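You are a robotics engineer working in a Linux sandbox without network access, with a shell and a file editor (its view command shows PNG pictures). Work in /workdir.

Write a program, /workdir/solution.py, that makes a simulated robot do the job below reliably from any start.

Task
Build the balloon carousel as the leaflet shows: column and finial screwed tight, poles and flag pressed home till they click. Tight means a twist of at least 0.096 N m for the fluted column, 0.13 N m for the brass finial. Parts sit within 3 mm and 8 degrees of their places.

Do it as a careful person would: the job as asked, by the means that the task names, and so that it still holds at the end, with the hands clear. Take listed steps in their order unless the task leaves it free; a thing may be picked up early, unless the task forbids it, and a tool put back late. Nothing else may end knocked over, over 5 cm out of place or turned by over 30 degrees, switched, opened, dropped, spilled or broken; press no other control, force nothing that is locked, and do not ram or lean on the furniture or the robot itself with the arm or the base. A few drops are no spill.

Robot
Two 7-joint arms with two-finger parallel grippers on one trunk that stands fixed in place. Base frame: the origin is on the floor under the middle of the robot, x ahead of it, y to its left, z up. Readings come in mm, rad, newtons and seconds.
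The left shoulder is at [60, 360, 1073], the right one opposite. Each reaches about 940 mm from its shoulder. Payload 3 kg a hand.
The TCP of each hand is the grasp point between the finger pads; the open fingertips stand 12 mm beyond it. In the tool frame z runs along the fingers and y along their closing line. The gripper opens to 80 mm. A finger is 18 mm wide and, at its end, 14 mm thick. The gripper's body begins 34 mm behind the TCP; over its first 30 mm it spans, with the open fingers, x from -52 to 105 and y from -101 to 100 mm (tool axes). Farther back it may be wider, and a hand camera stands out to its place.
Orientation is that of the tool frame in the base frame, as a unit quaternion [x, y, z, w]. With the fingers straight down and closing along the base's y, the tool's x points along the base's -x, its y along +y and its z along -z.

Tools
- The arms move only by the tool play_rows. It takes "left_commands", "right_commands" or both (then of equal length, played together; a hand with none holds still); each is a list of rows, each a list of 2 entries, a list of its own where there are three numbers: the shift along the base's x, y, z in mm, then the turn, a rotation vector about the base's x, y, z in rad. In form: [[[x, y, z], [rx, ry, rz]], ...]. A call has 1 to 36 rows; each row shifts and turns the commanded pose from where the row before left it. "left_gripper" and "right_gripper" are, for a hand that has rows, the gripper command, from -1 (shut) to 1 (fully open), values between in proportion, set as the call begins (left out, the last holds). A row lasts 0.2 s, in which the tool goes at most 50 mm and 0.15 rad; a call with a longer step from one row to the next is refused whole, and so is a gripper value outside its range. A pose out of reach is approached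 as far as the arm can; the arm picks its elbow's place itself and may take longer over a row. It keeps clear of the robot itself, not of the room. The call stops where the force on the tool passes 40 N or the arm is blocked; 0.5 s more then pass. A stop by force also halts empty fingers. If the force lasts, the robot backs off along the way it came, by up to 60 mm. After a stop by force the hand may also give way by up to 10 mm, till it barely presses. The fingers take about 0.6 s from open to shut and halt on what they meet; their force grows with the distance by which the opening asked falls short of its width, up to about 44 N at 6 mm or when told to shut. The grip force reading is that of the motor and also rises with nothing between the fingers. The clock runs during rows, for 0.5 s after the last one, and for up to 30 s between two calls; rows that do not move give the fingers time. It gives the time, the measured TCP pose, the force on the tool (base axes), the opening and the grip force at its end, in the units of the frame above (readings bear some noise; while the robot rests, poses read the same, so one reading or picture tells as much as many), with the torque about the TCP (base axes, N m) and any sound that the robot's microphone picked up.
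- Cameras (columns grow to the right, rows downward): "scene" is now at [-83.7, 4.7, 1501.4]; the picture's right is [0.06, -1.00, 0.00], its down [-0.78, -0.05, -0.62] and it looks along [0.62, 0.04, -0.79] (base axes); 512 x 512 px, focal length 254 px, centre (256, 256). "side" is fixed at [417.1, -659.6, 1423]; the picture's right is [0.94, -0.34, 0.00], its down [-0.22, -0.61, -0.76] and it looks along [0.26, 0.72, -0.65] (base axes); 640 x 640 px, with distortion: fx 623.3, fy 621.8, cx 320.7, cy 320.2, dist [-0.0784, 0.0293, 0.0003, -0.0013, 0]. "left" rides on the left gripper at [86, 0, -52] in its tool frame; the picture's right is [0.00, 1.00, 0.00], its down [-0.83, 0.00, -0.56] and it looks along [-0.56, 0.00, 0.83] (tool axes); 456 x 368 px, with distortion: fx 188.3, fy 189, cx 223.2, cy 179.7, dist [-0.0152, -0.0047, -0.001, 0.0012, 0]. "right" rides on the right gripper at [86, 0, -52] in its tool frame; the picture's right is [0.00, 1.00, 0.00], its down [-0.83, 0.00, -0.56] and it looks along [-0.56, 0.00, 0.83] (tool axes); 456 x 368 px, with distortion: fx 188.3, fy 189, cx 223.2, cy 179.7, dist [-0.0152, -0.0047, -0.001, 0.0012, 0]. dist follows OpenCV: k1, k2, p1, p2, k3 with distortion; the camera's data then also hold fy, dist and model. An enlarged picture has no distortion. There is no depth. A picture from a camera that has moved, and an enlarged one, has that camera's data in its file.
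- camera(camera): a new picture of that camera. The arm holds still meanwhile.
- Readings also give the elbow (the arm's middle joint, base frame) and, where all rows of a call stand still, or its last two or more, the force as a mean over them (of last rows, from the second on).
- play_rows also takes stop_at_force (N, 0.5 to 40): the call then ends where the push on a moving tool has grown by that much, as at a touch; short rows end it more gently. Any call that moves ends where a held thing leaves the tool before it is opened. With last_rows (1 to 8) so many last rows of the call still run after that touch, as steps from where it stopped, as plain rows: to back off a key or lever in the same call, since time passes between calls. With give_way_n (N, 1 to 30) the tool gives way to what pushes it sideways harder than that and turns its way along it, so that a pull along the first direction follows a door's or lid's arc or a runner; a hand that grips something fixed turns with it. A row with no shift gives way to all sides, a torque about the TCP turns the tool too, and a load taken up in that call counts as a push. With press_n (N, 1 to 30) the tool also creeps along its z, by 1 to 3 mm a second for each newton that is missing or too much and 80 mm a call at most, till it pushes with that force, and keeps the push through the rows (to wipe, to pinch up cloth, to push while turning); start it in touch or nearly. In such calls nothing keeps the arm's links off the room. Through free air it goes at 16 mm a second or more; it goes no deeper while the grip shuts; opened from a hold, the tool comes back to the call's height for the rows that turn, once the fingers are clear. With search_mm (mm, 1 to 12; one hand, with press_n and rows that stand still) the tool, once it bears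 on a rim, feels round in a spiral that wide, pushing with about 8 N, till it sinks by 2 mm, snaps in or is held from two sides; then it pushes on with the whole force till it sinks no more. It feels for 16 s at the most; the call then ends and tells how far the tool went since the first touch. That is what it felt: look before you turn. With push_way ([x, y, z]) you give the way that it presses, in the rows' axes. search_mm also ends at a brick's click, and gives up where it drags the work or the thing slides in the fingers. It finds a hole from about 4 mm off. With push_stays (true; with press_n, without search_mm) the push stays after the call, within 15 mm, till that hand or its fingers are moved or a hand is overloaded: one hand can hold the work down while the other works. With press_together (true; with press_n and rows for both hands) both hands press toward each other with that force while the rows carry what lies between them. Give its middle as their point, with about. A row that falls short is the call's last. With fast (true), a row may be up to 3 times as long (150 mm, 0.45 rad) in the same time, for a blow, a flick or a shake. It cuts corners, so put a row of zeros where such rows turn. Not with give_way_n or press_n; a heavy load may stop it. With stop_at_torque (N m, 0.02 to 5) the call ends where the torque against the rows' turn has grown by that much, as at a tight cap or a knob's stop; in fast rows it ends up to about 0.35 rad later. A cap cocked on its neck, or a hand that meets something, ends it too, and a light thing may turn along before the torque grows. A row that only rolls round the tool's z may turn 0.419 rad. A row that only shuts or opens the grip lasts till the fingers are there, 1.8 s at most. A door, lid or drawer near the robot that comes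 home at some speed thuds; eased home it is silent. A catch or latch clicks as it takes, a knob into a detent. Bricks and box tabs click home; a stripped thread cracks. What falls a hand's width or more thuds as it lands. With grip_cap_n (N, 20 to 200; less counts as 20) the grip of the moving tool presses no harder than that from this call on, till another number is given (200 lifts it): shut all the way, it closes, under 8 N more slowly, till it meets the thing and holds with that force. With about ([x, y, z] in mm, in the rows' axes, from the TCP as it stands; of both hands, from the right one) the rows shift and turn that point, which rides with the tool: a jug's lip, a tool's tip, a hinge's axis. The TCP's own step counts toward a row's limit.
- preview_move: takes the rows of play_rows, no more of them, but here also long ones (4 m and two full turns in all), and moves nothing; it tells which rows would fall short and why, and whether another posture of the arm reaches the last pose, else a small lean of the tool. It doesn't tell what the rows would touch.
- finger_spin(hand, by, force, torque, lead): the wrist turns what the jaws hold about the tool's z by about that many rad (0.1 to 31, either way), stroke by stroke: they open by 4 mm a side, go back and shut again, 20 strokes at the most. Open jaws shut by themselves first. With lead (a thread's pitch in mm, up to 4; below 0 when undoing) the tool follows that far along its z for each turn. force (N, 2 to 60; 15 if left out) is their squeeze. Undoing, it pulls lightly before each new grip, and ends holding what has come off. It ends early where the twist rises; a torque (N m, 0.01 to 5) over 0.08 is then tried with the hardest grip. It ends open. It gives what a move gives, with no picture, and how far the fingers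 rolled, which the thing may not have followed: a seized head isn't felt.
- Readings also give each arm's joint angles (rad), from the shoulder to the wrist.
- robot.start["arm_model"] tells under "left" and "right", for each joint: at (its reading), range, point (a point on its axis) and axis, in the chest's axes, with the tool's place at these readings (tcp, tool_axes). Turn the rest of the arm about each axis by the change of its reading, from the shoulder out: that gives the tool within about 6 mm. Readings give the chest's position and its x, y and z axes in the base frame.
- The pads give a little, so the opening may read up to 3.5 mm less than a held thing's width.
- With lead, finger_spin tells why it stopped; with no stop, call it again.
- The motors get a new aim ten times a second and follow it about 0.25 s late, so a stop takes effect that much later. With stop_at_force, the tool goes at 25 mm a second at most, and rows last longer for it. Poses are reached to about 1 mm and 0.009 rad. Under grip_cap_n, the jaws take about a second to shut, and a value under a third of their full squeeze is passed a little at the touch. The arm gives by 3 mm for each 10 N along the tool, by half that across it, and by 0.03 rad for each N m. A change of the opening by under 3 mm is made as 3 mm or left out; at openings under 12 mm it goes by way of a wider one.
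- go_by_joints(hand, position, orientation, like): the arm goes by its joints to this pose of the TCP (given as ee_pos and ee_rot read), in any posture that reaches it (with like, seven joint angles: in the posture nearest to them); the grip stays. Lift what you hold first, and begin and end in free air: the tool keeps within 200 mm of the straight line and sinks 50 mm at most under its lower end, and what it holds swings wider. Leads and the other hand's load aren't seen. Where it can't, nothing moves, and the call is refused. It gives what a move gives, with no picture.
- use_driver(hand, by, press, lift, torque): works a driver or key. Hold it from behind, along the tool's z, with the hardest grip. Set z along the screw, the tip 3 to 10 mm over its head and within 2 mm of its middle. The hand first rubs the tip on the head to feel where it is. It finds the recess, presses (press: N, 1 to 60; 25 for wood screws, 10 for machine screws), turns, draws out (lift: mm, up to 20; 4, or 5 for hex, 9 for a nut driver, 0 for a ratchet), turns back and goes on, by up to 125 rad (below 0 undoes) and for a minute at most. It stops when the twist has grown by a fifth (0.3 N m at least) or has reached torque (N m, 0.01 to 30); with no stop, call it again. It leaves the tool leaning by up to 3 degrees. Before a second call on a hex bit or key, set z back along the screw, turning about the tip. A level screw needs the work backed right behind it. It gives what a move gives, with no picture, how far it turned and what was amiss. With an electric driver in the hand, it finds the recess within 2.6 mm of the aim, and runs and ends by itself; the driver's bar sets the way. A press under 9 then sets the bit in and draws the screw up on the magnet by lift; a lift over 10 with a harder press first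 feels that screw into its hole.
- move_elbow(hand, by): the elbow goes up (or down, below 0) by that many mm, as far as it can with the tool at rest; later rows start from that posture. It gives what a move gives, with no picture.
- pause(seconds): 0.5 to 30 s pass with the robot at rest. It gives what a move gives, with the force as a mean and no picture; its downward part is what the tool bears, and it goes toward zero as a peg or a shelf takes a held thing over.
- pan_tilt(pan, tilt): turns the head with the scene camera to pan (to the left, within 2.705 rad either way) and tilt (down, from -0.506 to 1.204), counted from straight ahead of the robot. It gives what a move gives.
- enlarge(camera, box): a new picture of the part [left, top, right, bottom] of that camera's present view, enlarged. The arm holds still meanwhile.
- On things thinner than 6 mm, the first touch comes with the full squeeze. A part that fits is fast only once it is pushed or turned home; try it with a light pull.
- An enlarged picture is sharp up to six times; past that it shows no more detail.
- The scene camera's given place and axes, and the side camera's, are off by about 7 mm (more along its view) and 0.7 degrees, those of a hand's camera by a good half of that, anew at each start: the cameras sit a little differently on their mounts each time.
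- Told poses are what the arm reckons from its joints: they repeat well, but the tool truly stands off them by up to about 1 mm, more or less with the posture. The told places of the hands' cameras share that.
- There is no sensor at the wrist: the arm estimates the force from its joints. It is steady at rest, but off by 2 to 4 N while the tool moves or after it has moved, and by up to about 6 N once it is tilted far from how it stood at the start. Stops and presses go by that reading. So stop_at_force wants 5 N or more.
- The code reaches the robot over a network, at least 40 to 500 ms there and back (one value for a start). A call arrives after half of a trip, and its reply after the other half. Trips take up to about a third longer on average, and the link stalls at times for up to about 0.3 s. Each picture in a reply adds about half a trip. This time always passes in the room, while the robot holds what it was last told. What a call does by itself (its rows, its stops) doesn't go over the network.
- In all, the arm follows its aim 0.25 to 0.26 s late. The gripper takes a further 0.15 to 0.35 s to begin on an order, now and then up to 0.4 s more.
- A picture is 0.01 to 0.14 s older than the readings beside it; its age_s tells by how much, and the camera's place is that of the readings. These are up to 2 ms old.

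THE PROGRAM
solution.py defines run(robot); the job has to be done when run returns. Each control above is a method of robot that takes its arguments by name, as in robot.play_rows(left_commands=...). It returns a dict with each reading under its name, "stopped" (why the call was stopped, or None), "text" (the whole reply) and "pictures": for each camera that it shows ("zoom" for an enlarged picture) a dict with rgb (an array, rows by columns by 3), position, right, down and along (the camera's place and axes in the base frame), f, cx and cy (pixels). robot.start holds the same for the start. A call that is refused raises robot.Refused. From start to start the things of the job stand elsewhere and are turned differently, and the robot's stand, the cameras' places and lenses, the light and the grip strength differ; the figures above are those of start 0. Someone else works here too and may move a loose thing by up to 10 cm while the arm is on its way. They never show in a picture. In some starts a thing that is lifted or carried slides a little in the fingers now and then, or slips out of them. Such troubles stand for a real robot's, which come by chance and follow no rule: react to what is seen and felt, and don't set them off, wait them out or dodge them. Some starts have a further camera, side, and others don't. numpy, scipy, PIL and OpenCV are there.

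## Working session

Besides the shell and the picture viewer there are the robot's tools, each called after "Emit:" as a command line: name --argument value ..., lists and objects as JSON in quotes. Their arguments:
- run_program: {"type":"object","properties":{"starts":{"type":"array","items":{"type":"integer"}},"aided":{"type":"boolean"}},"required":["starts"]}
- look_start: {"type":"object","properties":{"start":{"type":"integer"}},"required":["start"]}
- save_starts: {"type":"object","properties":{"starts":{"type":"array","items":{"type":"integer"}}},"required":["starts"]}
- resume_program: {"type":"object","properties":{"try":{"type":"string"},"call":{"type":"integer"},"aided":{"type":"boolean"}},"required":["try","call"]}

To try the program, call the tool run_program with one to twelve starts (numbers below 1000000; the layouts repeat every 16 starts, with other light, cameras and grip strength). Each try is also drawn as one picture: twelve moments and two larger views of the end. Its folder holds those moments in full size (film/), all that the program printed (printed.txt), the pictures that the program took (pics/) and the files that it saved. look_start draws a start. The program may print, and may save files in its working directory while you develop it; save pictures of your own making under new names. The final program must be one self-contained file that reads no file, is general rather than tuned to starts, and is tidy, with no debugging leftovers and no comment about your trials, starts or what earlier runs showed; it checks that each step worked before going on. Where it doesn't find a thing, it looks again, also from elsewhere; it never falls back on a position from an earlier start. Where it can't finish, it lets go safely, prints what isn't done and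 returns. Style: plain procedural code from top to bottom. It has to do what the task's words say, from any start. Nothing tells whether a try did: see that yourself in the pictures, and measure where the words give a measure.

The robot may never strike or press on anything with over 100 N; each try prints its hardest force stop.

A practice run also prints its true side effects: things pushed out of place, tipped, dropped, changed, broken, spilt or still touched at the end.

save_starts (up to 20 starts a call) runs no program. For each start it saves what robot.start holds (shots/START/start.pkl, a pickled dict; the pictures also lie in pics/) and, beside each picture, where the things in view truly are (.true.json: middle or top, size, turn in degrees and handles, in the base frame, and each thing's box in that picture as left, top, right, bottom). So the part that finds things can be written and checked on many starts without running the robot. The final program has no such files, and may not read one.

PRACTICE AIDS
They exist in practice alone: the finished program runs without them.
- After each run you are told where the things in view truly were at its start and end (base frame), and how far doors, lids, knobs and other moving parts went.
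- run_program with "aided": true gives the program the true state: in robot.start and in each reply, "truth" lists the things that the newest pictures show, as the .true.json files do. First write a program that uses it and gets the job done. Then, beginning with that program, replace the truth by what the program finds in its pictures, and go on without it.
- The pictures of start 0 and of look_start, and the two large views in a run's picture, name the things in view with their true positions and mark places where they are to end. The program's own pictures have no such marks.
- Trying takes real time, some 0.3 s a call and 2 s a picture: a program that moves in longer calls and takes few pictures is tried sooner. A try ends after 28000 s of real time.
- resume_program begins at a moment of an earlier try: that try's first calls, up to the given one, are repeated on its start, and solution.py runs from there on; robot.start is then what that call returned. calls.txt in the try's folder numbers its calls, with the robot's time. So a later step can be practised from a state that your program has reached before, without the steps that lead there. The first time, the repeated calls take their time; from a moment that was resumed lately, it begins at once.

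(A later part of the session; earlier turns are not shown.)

```bash
cd /workdir && cat > solution.py <<'E'
import numpy as np
from PIL import Image
def run(robot):
    r=robot.enlarge(camera="scene", box=[215,108,317,210])
    Image.fromarray(r['pictures']['zoom']['rgb']).save('leaf_scene.png')
    print({k:(v if k!='rgb' else v.shape) for k,v in r['pictures']['zoom'].items()})
    print(r['text'])
    r=robot.enlarge(camera="side", box=[400,110,640,410])
    Image.fromarray(r['pictures']['zoom']['rgb']).save('leaf_side.png')
    print({k:(v if k!='rgb' else v.shape) for k,v in r['pictures']['zoom'].items()})
    r=robot.enlarge(camera="side", box=[310,300,420,410])
    Image.fromarray(r['pictures']['zoom']['rgb']).save('base_side.png')
    r=robot.play_rows(left_commands=[[[10,0,0],[0,0,0]]]*3)
    print(r['text']); print(r['pictures'].keys()); print(r.keys())
    r=robot.camera(camera='left')
    print(r['text']); print(r['pictures'].keys())
    print([m for m in dir(robot) if not m.startswith('_')])
E
```

```text
(no output)
```

Emit:
run_program --starts '[0]' --aided true

```text
start 0: the program ran to its end; ended at 5 s after 5 calls; force stops 0; side effects: none; picture: runs/002_start0/film.png
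truly, at the start (base frame, mm): carousel base middle [713.0, -12.0, 747.0], turned -6.0 degrees; little balloon middle [729.0, -295.0, 745.0], turned -24.0 degrees; little balloon middle [895.0, -148.0, 745.0], turned 0.0 degrees; little balloon middle [621.0, -124.0, 745.0], turned 26.0 degrees; little balloon middle [665.0, -334.0, 745.0], turned 12.0 degrees; striped canopy middle [676.0, 195.0, 739.0], turned 123.0 degrees; fluted column middle [853.0, 217.0, 803.0], turned -90.0 degrees; brass pole middle [665.0, -178.0, 788.0], turned -90.0 degrees; brass pole middle [725.0, -178.0, 788.0], turned -90.0 degrees; brass pole middle [785.0, -178.0, 788.0], turned -90.0 degrees; brass pole middle [845.0, -178.0, 788.0], turned -90.0 degrees; brass finial middle [834.0, -14.0, 734.0], turned 165.0 degrees; little flag middle [810.0, 392.0, 726.0], turned 93.0 degrees; carousel parts board middle [755.0, -210.0, 738.0], turned -90.0 degrees; straw hat brim middle [700.0, -480.0, 729.0], turned -78.0 degrees
truly, at the end (base frame, mm): carousel base middle [713.0, -12.0, 747.0], turned -6.0 degrees; little balloon middle [729.0, -295.0, 745.0], turned -24.0 degrees; little balloon middle [895.0, -148.0, 745.0], turned 0.0 degrees; little balloon middle [621.0, -124.0, 745.0], turned 26.0 degrees; little balloon middle [665.0, -334.0, 745.0], turned 12.0 degrees; striped canopy middle [676.0, 195.0, 739.0], turned 123.0 degrees; fluted column middle [853.0, 217.0, 803.0], turned -90.0 degrees; brass pole middle [665.0, -178.0, 788.0], turned -90.0 degrees; brass pole middle [725.0, -178.0, 788.0], turned -90.0 degrees; brass pole middle [785.0, -178.0, 788.0], turned -90.0 degrees; brass pole middle [845.0, -178.0, 788.0], turned -90.0 degrees; brass finial middle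 [834.0, -14.0, 734.0], turned 165.0 degrees; little flag middle [810.0, 392.0, 726.0], turned 93.0 degrees; carousel parts board middle [755.0, -210.0, 738.0], turned -90.0 degrees; straw hat brim middle [700.0, -480.0, 729.0], turned -78.0 degrees
{'position': array([ -83.7,    4.7, 1501.4]), 'right': array([ 0.0587, -0.9983,  0.    ]), 'down': array([-0.7844, -0.0461, -0.6185]), 'along': array([ 0.6175,  0.0363, -0.7858]), 'f': 1276.5, 'cx': 205.8, 'cy': 742.9, 'age_s': 0.14, 'rgb': (512, 512, 3)}
5.02 times; it has an f, cx and cy of its own
{'position': array([ 417.1, -659.6, 1423. ]), 'right': array([ 0.94  , -0.3412,  0.    ]), 'down': array([-0.221 , -0.6088, -0.7619]), 'along': array([ 0.26  ,  0.7162, -0.6476]), 'f': 1291.5, 'cx': -51.1, 'cy': 449.3, 'age_s': 0.115, 'rgb': (640, 640, 3)}
time: 3.8
left_ee_pos: [511.8, 255.8, 1068.0]
left_ee_rot: [0.0, 1.0, 0.0, -0.001]
left_force: [-0.3, 0.0, 0.4]
left_ft_torque: [-0.1, 0.14, 0.0]
left_opening: 80.1
left_grip_force: 0.1
left_joint angles: [0.093, -0.246, 0.129, 2.349, 0.037, 1.04, 0.199]
left_elbow: [61.0, 349.1, 1399.1]
right_ee_pos: [524.4, -206.1, 1025.6]
right_ee_rot: [0.0, 1.0, 0.0, 0.0]
right_force: [-0.2, -0.1, -0.1]
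right_ft_torque: [0.1, -0.11, -0.04]
right_opening: 80.1
right_grip_force: 0.1
right_joint angles: [0.227, -0.12, 0.093, 2.334, 0.014, 0.927, 0.311]
right_elbow: [101.1, -343.0, 1397.2]
left joints allow a turn about the tool's z of: [4.014, -1.92]
chest position: [-0.1, 0.0, 1073.1]
chest axes: [[1.0, 0.0, 0.0], [0.0, 1.0, 0.0], [0.0, 0.0, 1.0]]
head pan, tilt: [0.059, 0.904]
dict_keys([])
dict_keys(['stopped', 'text', 'time', 'left_ee_pos', 'left_ee_rot', 'left_force', 'left_ft_torque', 'left_opening', 'left_grip_force', 'left_joint angles', 'left_elbow', 'right_ee_pos', 'right_ee_rot', 'right_force', 'right_ft_torque', 'right_opening', 'right_grip_force', 'right_joint angles', 'right_elbow', "left joints allow a turn about the tool's z of", 'chest position', 'chest axes', 'head pan, tilt', 'truth', 'pictures'])
taken
dict_keys(['left'])
['Refused', 'start']
```

```bash
cd /workdir && ls -R runs/002_start0; cat runs/002_start0/calls.txt
```

```text
runs/002_start0:
base_side.png
calls.txt
film
film.png
leaf_scene.png
leaf_side.png
pics
printed.txt
solution.py

runs/002_start0/film:
00_0s.png
01_0s.png
02_0s.png
03_0s.png
04_0s.png
05_0s.png
06_5s.png
07_5s.png
08_5s.png
09_5s.png
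10_5s.png
11_5s.png

runs/002_start0/pics:
000_left.json
000_left.png
000_right.json
000_right.png
000_scene.json
000_scene.png
000_side.json
000_side.png
001_zoom.json
001_zoom.png
002_zoom.json
002_zoom.png
003_zoom.json
003_zoom.png
005_left.json
005_left.png
1 0.2 s enlarge
2 1.0 s enlarge
3 1.8 s enlarge
4 3.8 s play_rows
5 4.2 s camera
```

View /workdir/runs/002_start0/film.png

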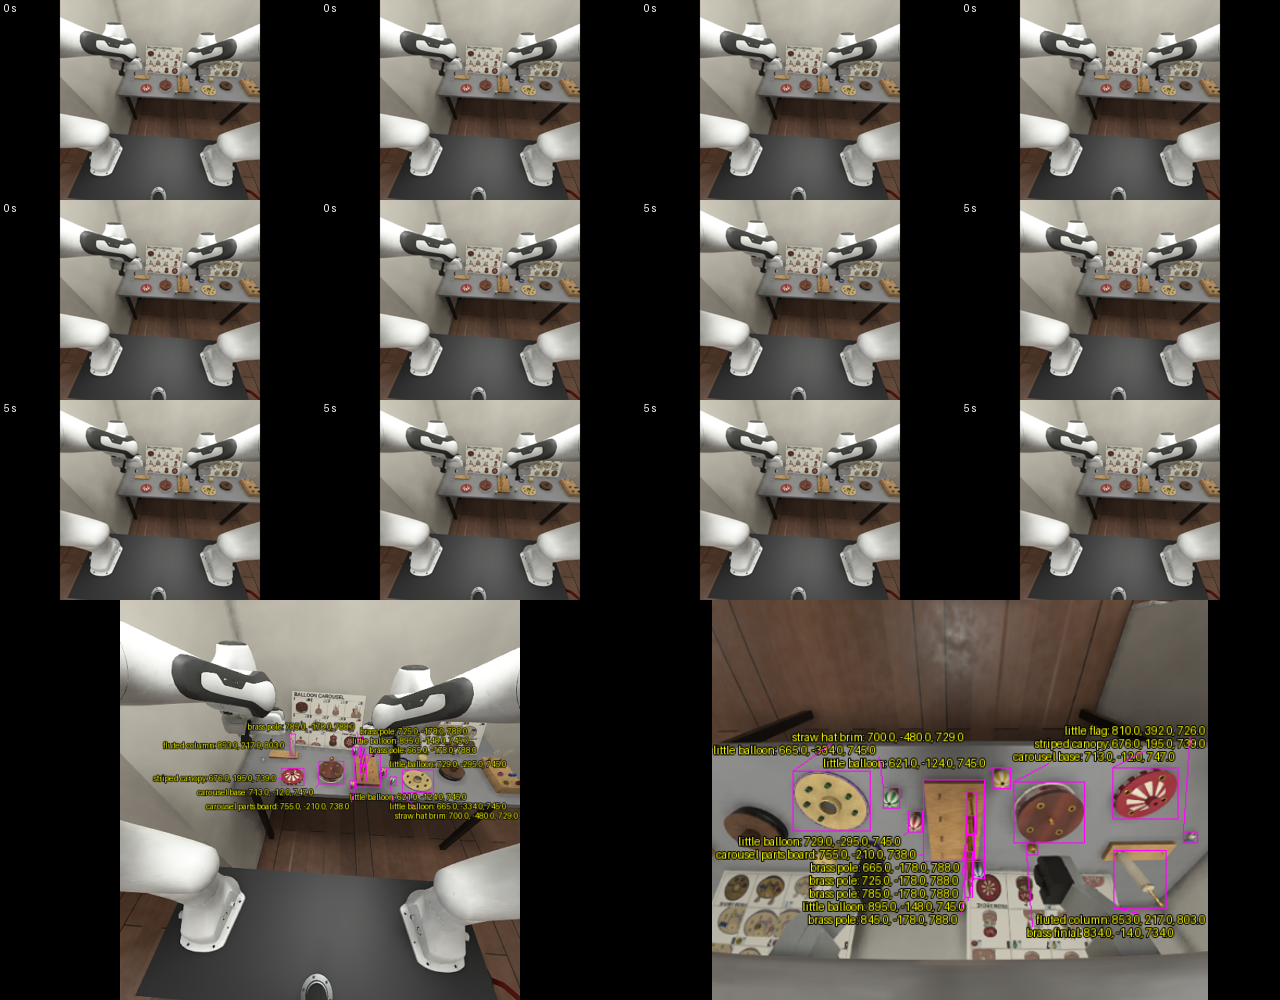

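View /workdir/runs/002_start0/leaf_scene.png

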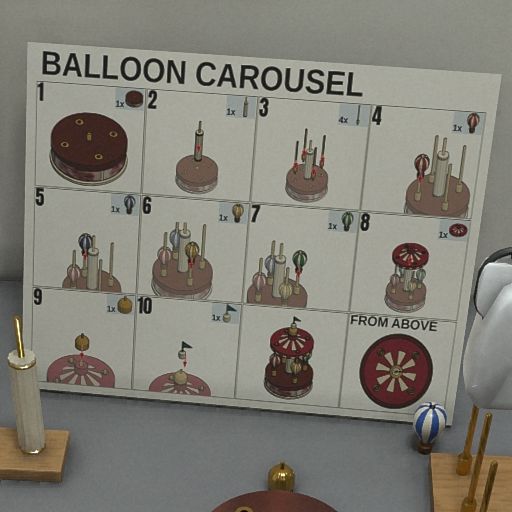

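View /workdir/runs/002_start0/leaf_side.png

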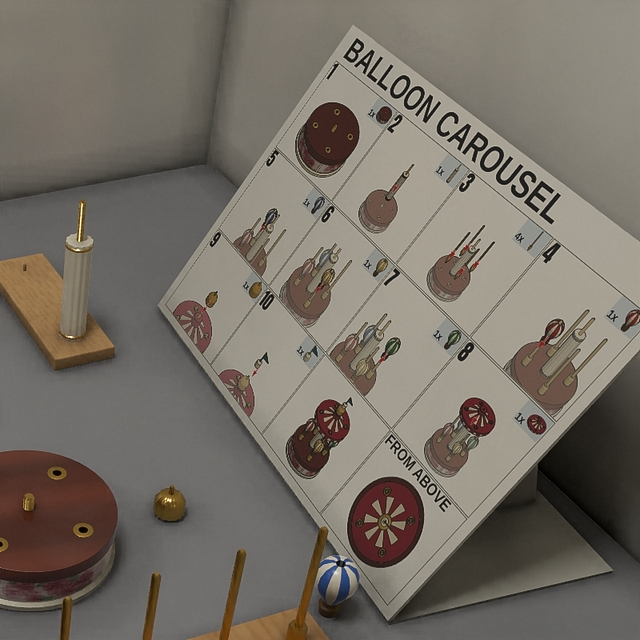

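View /workdir/runs/002_start0/base_side.png

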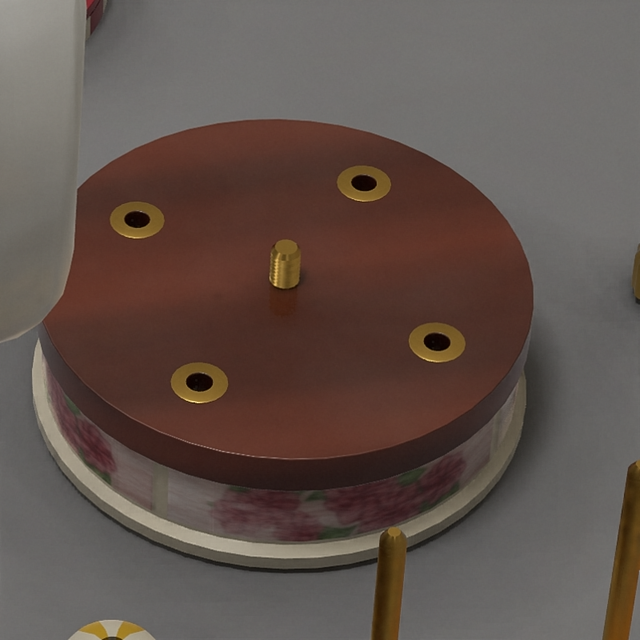

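```bash
cd /workdir && mkdir -p dev && cat > dev/lib0.py <<'E'
import numpy as np, cv2, json
from PIL import Image
from scipy.spatial.transform import Rotation as Rot
DOWN = Rot.from_quat([0,1,0,0])
S={}
def note(r):
    S['r']=r
    return r
def pose(h):
    r=S['r']; return np.array(r[h+'_ee_pos'],float), Rot.from_quat(r[h+'_ee_rot'])
def orient(yaw=0,pitch=0):
    return Rot.from_euler('z',yaw,degrees=True)*Rot.from_euler('y',-pitch,degrees=True)*DOWN
def move(robot,h,p,R=None,step=40,**kw):
    p0,R0=pose(h)
    if R is None: R=R0
    d=np.array(p,float)-p0; w=(R*R0.inv()).as_rotvec()
    n=int(max(1,np.ceil(np.linalg.norm(d)/step),np.ceil(np.linalg.norm(w)/0.14)))
    rows=[[list(d/n),list(w/n)]]*n
    for i in range(0,n,36):
        r=note(robot.play_rows(**{h+'_commands':rows[i:i+36]},**kw))
    if r['stopped']: print('STOP',r['stopped'])
    return r
def cam(robot,h):
    return robot.camera(camera=h)['pictures'][h]
def project(c,P):
    d=np.atleast_2d(P)-c['position']
    x=d@c['right']/(d@c['along']); y=d@c['down']/(d@c['along'])
    if 'dist' in c:
        k1,k2,p1,p2,k3=c['dist']; r2=x*x+y*y; g=1+k1*r2+k2*r2*r2+k3*r2**3
        x,y=x*g+2*p1*x*y+p2*(r2+2*x*x), y*g+p1*(r2+2*y*y)+2*p2*x*y
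    return np.stack([c['cx']+c['f']*x,c['cy']+c.get('fy',c['f'])*y],-1)
def zoom(robot,h,c,P,half,name=None):
    u,v=project(c,P)[0]
    H,W=c['rgb'].shape[:2]
    hv=half*H/W
    u=np.clip(u,half,W-half); v=np.clip(v,hv,H-hv)
    z=robot.enlarge(camera=h,box=[int(u-half),int(v-hv),int(u+half),int(v+hv)])['pictures']['zoom']
    if name: Image.fromarray(z['rgb']).save(name+'.png')
    return z
def look(robot,h,P,dist,yaw,pitch):
    R=orient(yaw,pitch)
    al=R.apply([-0.5613,0,0.8276]); c=np.array(P)-al*dist
    p=c-R.apply([86,0,-52])
    print('look',p.round())
    move(robot,h,p,R)
    return cam(robot,h)
E
cat dev/lib0.py > solution.py; cat >> solution.py <<'E'
def run(robot):
    note(robot.start)
    move(robot,'right',[480,-380,1030])
    c=look(robot,'left',[990,50,850],330,0,15)
    for i,y in enumerate([170,50,-70]):
        for j,(x,z) in enumerate([(1020,900),(990,840),(950,770)]):
            zoom(robot,'left',c,[x,y,z],45,f'leaf{j}{i}')
    for name,P,half in [('col',[853,217,803],70),('can',[676,195,739],70),('flag',[810,392,726],38),('base',[713,-12,760],70),('fin',[834,-14,734],38)]:
        move(robot,'left',pose('left')[0]*[1,1,0]+[0,0,1000])
        c=look(robot,'left',P,260 if name=='col' else 220,0,0)
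        zoom(robot,'left',c,P,half,name)
        zoom(robot,'left',c,P,38,name+'_z')
    move(robot,'left',[480,300,1030])
    for name,P,half in [('pole',[665,-178,788],70),('bal',[665,-334,745],38)]:
        c=look(robot,'right',P,260,0,10)
        zoom(robot,'right',c,P,half,name)
        zoom(robot,'right',c,P,38,name+'_z')
E
```

```text
(no output)
```

Emit:
run_program --starts '[0]'

```text
start 0: the program ran to its end; ended at 54 s after 46 calls; force stops 0; side effects: none; picture: runs/003_start0/film.png
truly, at the start (base frame, mm): carousel base middle [713.0, -12.0, 747.0], turned -6.0 degrees; little balloon middle [729.0, -295.0, 745.0], turned -24.0 degrees; little balloon middle [895.0, -148.0, 745.0], turned 0.0 degrees; little balloon middle [621.0, -124.0, 745.0], turned 26.0 degrees; little balloon middle [665.0, -334.0, 745.0], turned 12.0 degrees; striped canopy middle [676.0, 195.0, 739.0], turned 123.0 degrees; fluted column middle [853.0, 217.0, 803.0], turned -90.0 degrees; brass pole middle [665.0, -178.0, 788.0], turned -90.0 degrees; brass pole middle [725.0, -178.0, 788.0], turned -90.0 degrees; brass pole middle [785.0, -178.0, 788.0], turned -90.0 degrees; brass pole middle [845.0, -178.0, 788.0], turned -90.0 degrees; brass finial middle [834.0, -14.0, 734.0], turned 165.0 degrees; little flag middle [810.0, 392.0, 726.0], turned 93.0 degrees; carousel parts board middle [755.0, -210.0, 738.0], turned -90.0 degrees; straw hat brim middle [700.0, -480.0, 729.0], turned -78.0 degrees
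truly, at the end (base frame, mm): carousel base middle [713.0, -12.0, 747.0], turned -6.0 degrees; little balloon middle [729.0, -295.0, 745.0], turned -24.0 degrees; little balloon middle [895.0, -148.0, 745.0], turned 0.0 degrees; little balloon middle [621.0, -124.0, 745.0], turned 26.0 degrees; little balloon middle [665.0, -334.0, 745.0], turned 12.0 degrees; striped canopy middle [676.0, 195.0, 739.0], turned 123.0 degrees; fluted column middle [853.0, 217.0, 803.0], turned -90.0 degrees; brass pole middle [665.0, -178.0, 788.0], turned -90.0 degrees; brass pole middle [725.0, -178.0, 788.0], turned -90.0 degrees; brass pole middle [785.0, -178.0, 788.0], turned -90.0 degrees; brass pole middle [845.0, -178.0, 788.0], turned -90.0 degrees; brass finial middle [834.0, -14.0, 734.0], turned 165.0 degrees; little flag middle [810.0, 392.0, 726.0], turned 93.0 degrees; straw hat brim middle [700.0, -480.0, 729.0], turned -78.0 degrees; carousel parts board middle [755.0, -210.0, 738.0], turned -90.0 degrees; hat band middle [845.0, -430.0, 726.0], turned -90.0 degrees
look [ 837.   50. 1038.]
look [793. 217. 966.]
look [639. 195. 869.]
look [773. 392. 856.]
STOP stopped in row 7 (left hand): the arm was blocked; the commanded pose is now the measured one
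look [676. -12. 890.]
look [797. -14. 864.]
look [ 578. -178.  938.]
look [ 578. -334.  895.]
```

```bash
cd /workdir && cat > dev/mont.py <<'E'
import sys
from PIL import Image, ImageDraw
def mont(files,cols,out,scale=1.0,label=True):
    ims=[Image.open(f).convert('RGB') for f in files]
    w=int(max(i.width for i in ims)*scale); h=int(max(i.height for i in ims)*scale)
    rows=(len(ims)+cols-1)//cols
    M=Image.new('RGB',(w*cols,h*rows))
    for k,(i,f) in enumerate(zip(ims,files)):
        i=i.resize((int(i.width*scale),int(i.height*scale)),Image.LANCZOS)
        if label: ImageDraw.Draw(i).text((3,3),'/'.join(f.split('/')[1:])[-40:],fill=(255,255,0))
        M.paste(i,((k%cols)*w,(k//cols)*h))
    M.save(out)
if __name__=='__main__':
    mont(sys.argv[4:],int(sys.argv[2]),sys.argv[1],float(sys.argv[3]))
E
python3 - <<'E'
from PIL import Image
import sys; sys.path.insert(0,'dev')
from mont import mont
d='runs/003_start0/'
mont([d+f'leaf{j}{i}.png' for j in (2,1,0) for i in (2,1,0)],3,'/tmp/m.png')
Image.open('/tmp/m.png').rotate(180).save('/tmp/m.png')
mont([d+n+s+'.png' for n in ['col','can','flag','base','fin','pole','bal'] for s in ('','_z')],4,'/tmp/m2.png')
E
```

```text
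(no output)
```

View /tmp/m.png

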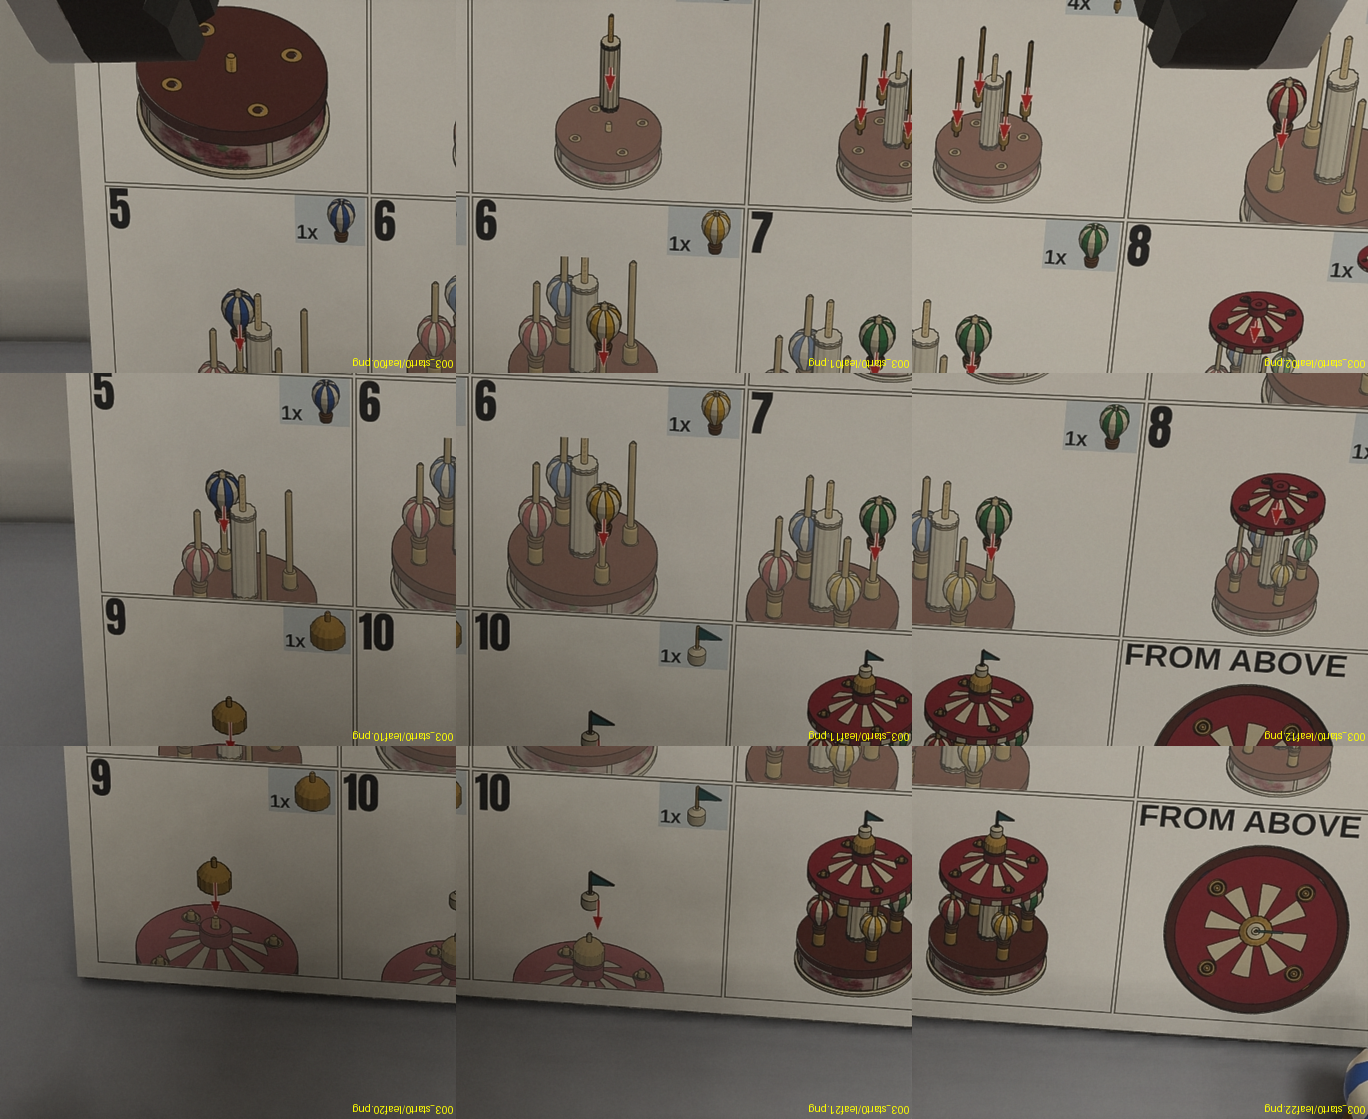

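View /tmp/m2.png

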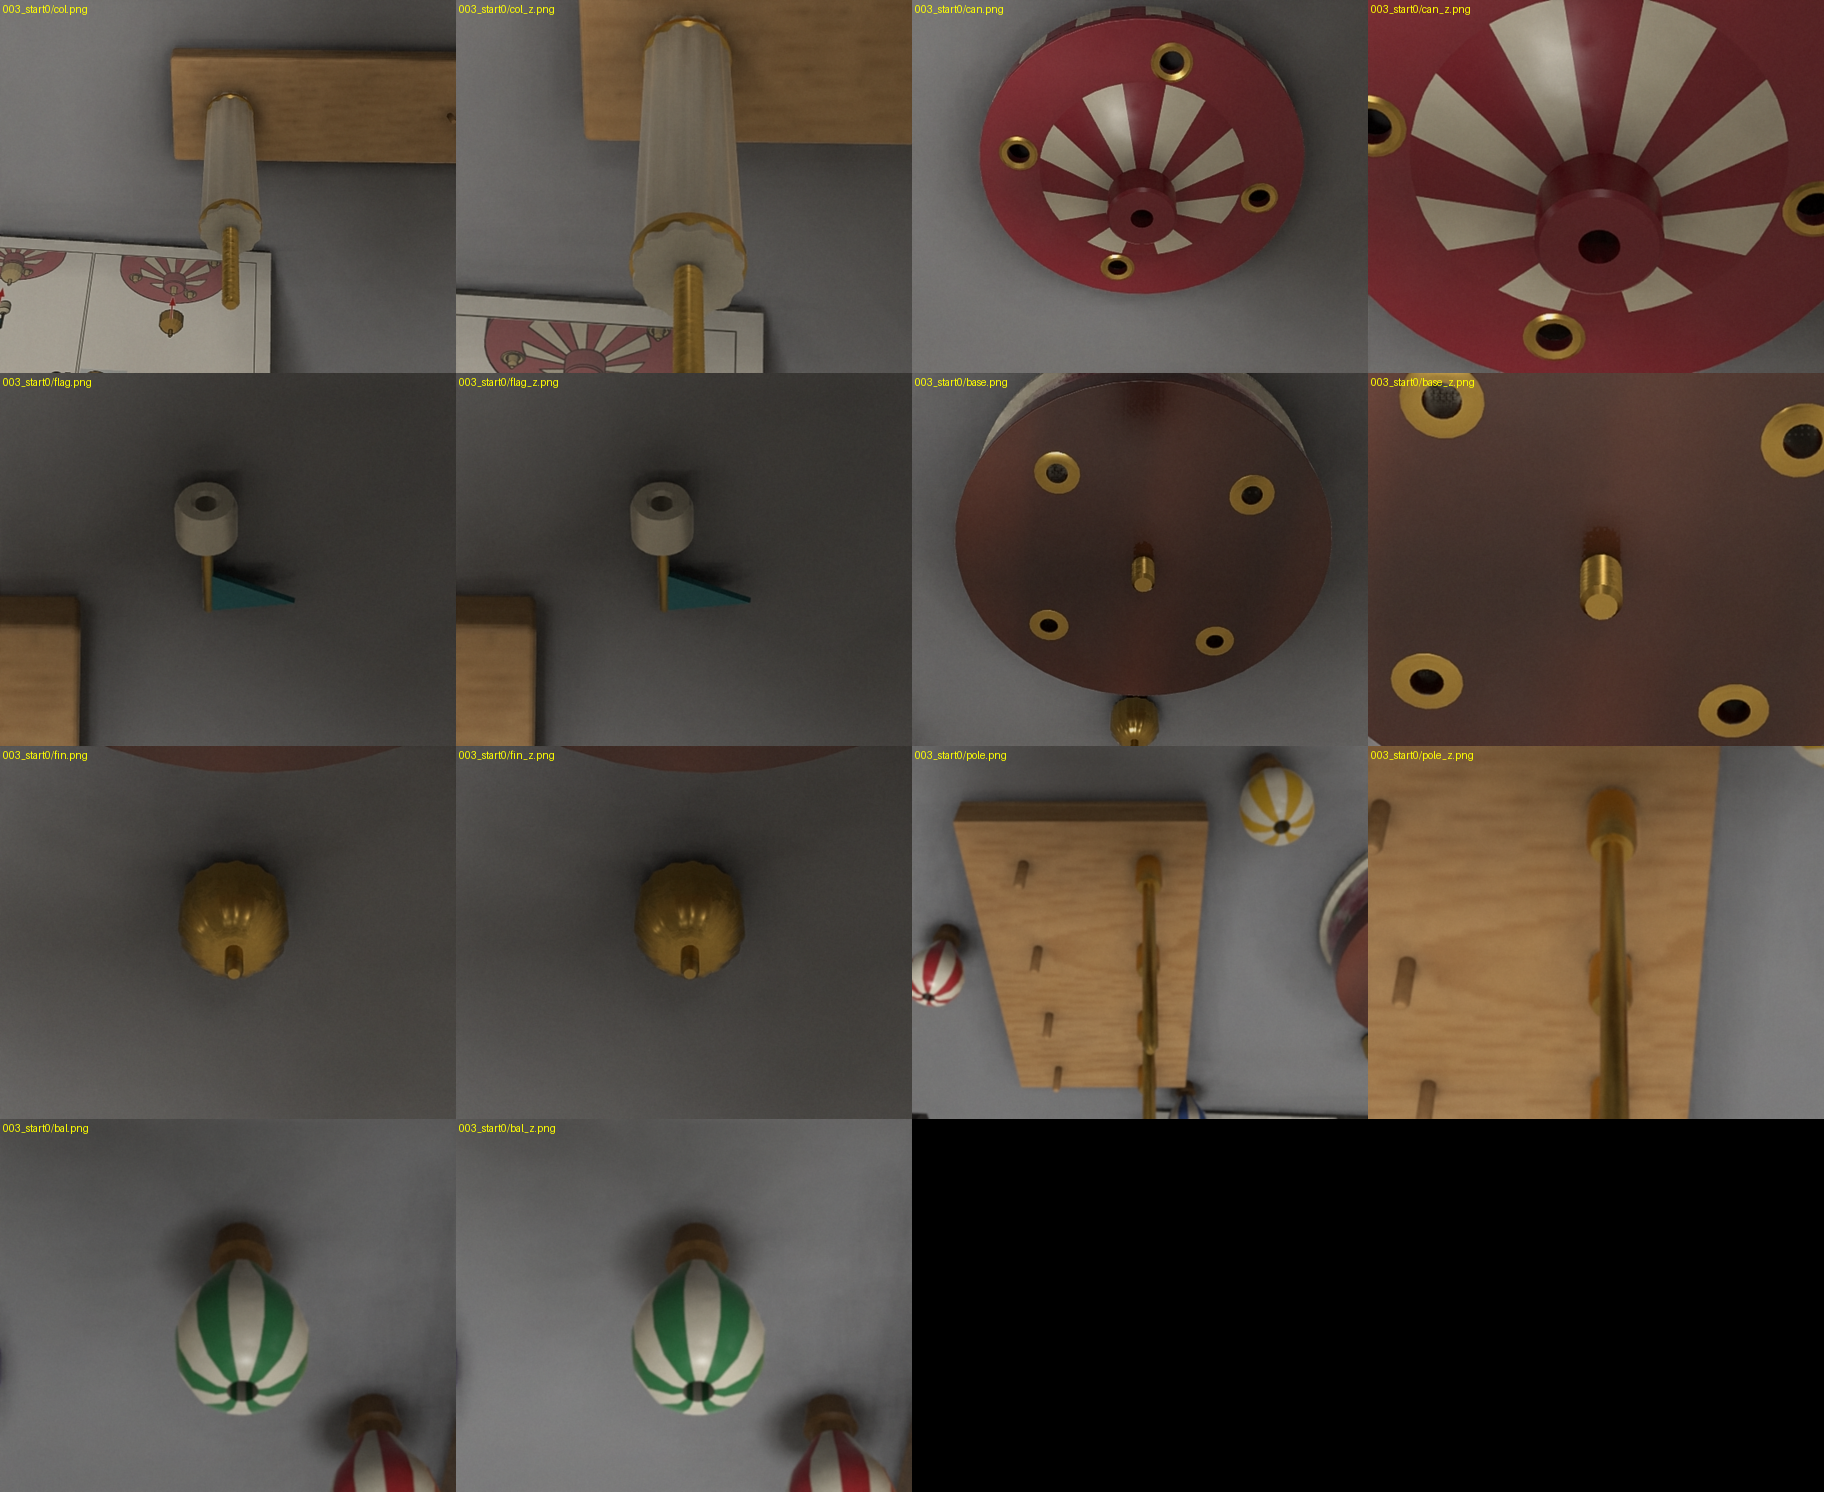

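```bash
cd /workdir && python3 dev/mont.py /tmp/m.png 4 0.75 $(for i in 0 1 2 3 4 5 6 7 8 9 10 11; do echo shots/$i/pics/000_side.png; done); python3 dev/mont.py /tmp/m2.png 4 0.8 $(for i in 1 2 3 4 5 8 10 12 13 14 15 9; do echo shots/$i/pics/000_scene.png; done); cat runs/003_start0/calls.txt | head -50 | tr '\n' ';'; python3 - <<'E'
import pickle
for s in range(16):
    d=pickle.load(open(f'shots/{s}/start.pkl','rb'))
    print(s,d['left_ee_pos'],d['right_ee_pos'],d['left_ee_rot'],d['chest position'],d['head pan, tilt'],[(k,v['f'],v['rgb'].shape[:2]) for k,v in d['pictures'].items()],d['pictures']['scene']['position'])
E
```

```text
1 1.7 s play_rows;2 5.0 s play_rows;3 5.4 s camera;4 6.0 s enlarge;5 6.7 s enlarge;6 7.3 s enlarge;7 8.0 s enlarge;8 8.7 s enlarge;9 9.4 s enlarge;10 10.1 s enlarge;11 10.8 s enlarge;12 11.5 s enlarge;13 13.1 s play_rows;14 15.3 s play_rows;15 15.7 s camera;16 16.3 s enlarge;17 17.0 s enlarge;18 18.6 s play_rows;19 20.6 s play_rows;20 21.0 s camera;21 21.6 s enlarge;22 22.3 s enlarge;23 24.3 s play_rows;24 27.4 s play_rows;25 27.8 s camera;26 28.4 s enlarge;27 29.1 s enlarge;28 30.9 s play_rows;29 33.8 s play_rows;30 34.2 s camera;31 34.8 s enlarge;32 35.5 s enlarge;33 37.2 s play_rows;34 39.5 s play_rows;35 39.8 s camera;36 40.4 s enlarge;37 41.1 s enlarge;38 45.9 s play_rows;39 48.2 s play_rows;40 48.6 s camera;41 49.2 s enlarge;42 49.9 s enlarge;43 52.1 s play_rows;44 52.5 s camera;45 53.1 s enlarge;46 53.8 s enlarge;0 [481.9, 255.4, 1068.3] [524.4, -206.1, 1025.6] [0.0, 1.0, 0.0, 0.0] [-0.1, 0.0, 1073.1] [0.059, 0.904] [('scene', 254.3, (512, 512)), ('right', 188.3, (368, 456)), ('left', 188.3, (368, 456)), ('side', 623.3, (640, 640))] [ -83.7    4.7 1501.4]
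1 [608.0, 277.3, 1010.5] [647.5, -176.5, 1042.1] [0.001, 1.0, 0.0, 0.0] [-0.0, 0.0, 1073.0] [0.016, 0.78] [('scene', 197.3, (512, 512)), ('right', 188.3, (368, 456)), ('left', 188.3, (368, 456)), ('side', 603.4, (640, 640))] [-7.6700e+01  1.4000e+00  1.5117e+03]
2 [549.6, 251.8, 1042.2] [635.9, -231.4, 1000.8] [0.001, 1.0, 0.0, 0.001] [0.0, 0.1, 1073.0] [0.089, 0.834] [('scene', 214.8, (512, 512)), ('right', 188.3, (368, 456)), ('left', 188.3, (368, 456)), ('side', 545.0, (640, 640))] [ -79.8    7.5 1507.1]
3 [562.7, 314.3, 987.7] [630.4, -142.2, 1002.4] [0.001, 1.0, 0.0, 0.0] [-0.0, 0.2, 1073.1] [0.086, 0.911] [('scene', 220.8, (512, 512)), ('right', 188.3, (368, 456)), ('left', 188.3, (368, 456)), ('side', 640.0, (640, 640))] [ -84.3    6.9 1500.8]
4 [587.8, 272.7, 1082.2] [575.4, -231.0, 1007.2] [0.001, 1.0, 0.0, 0.001] [0.0, 0.0, 1072.9] [-0.108, 0.646] [('scene', 229.8, (512, 512)), ('right', 188.3, (368, 456)), ('left', 188.3, (368, 456)), ('side', 553.3, (640, 640))] [ -71.1  -10.1 1523.9]
5 [508.0, 264.8, 1063.2] [615.6, -331.6, 1052.1] [0.001, 1.0, 0.0, 0.0] [-0.0, -0.1, 1073.0] [0.03, 0.89] [('scene', 232.0, (512, 512)), ('right', 188.3, (368, 456)), ('left', 188.3, (368, 456)), ('side', 751.7, (640, 640))] [ -82.8    2.5 1502.5]
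6 [542.2, 221.1, 1007.3] [584.6, -222.4, 1063.7] [0.0, 1.0, 0.0, 0.0] [0.0, 0.0, 1072.9] [0.023, 0.752] [('scene', 214.6, (512, 512)), ('right', 188.3, (368, 456)), ('left', 188.3, (368, 456)), ('side', 775.4, (640, 640))] [ -75.3    2.1 1514.1]
7 [632.8, 286.4, 1037.3] [568.0, -238.2, 991.3] [0.0, 1.0, 0.0, 0.0] [-0.0, -0.1, 1073.0] [0.08, 0.829] [('scene', 201.2, (512, 512)), ('right', 188.3, (368, 456)), ('left', 188.3, (368, 456)), ('side', 775.4, (640, 640))] [ -79.5    6.9 1507.6]
8 [589.7, 186.9, 1072.3] [431.4, -753.6, 974.2] [0.001, 1.0, 0.0, 0.0] [0.1, 0.1, 1073.1] [-0.079, 0.888] [('scene', 194.0, (512, 512)), ('right', 188.3, (368, 456)), ('left', 188.3, (368, 456)), ('side', 742.6, (640, 640))] [ -83.    -6.4 1502.5]
9 [457.0, 252.6, 1064.1] [631.0, -181.3, 974.1] [0.001, 1.0, 0.0, 0.002] [-0.2, -0.1, 1073.0] [0.051, 0.771] [('scene', 194.2, (512, 512)), ('right', 188.3, (368, 456)), ('left', 188.3, (368, 456)), ('side', 554.0, (640, 640))] [ -76.3    4.5 1512.5]
10 [632.2, 206.1, 992.0] [612.7, -330.6, 1036.2] [0.0, 1.0, 0.0, 0.0] [-0.1, 0.0, 1073.0] [-0.106, 0.654] [('scene', 257.8, (512, 512)), ('right', 188.3, (368, 456)), ('left', 188.3, (368, 456)), ('side', 616.7, (640, 640))] [ -71.4   -9.8 1523. ]
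11 [547.5, 322.0, 1004.5] [380.8, -630.7, 999.4] [0.001, 1.0, 0.0, 0.0] [-0.2, -0.0, 1073.1] [0.222, 0.948] [('scene', 213.6, (512, 512)), ('right', 188.3, (368, 456)), ('left', 188.3, (368, 456)), ('side', 775.4, (640, 640))] [ -88.3   17.2 1497.8]
12 [596.6, 361.9, 994.5] [577.7, -182.3, 1083.1] [0.001, 1.0, 0.0, -0.001] [0.1, 0.1, 1072.9] [0.22, 0.674] [('scene', 214.8, (512, 512)), ('right', 188.3, (368, 456)), ('left', 188.3, (368, 456)), ('side', 621.3, (640, 640))] [ -73.9   20.1 1521.4]
13 [535.4, 276.4, 1082.7] [615.0, -177.2, 1037.2] [0.0, 1.0, 0.0, 0.0] [0.1, 0.1, 1073.2] [0.162, 0.782] [('scene', 230.1, (512, 512)), ('right', 188.3, (368, 456)), ('left', 188.3, (368, 456)), ('side', 505.5, (640, 640))] [ -77.9   14.1 1511.6]
14 [553.0, 237.0, 1005.3] [596.0, -187.0, 1008.1] [0.001, 1.0, 0.0, -0.001] [-0.1, 0.0, 1073.0] [0.129, 0.618] [('scene', 196.6, (512, 512)), ('right', 188.3, (368, 456)), ('left', 188.3, (368, 456)), ('side', 775.4, (640, 640))] [ -70.3   12.2 1526.6]
15 [620.4, 296.3, 1060.8] [541.3, -141.4, 990.5] [0.003, 1.0, 0.001, 0.002] [-0.1, -0.1, 1073.0] [0.112, 0.675] [('scene', 208.5, (512, 512)), ('right', 188.3, (368, 456)), ('left', 188.3, (368, 456)), ('side', 581.6, (640, 640))] [ -72.3   10.3 1521.2]
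```

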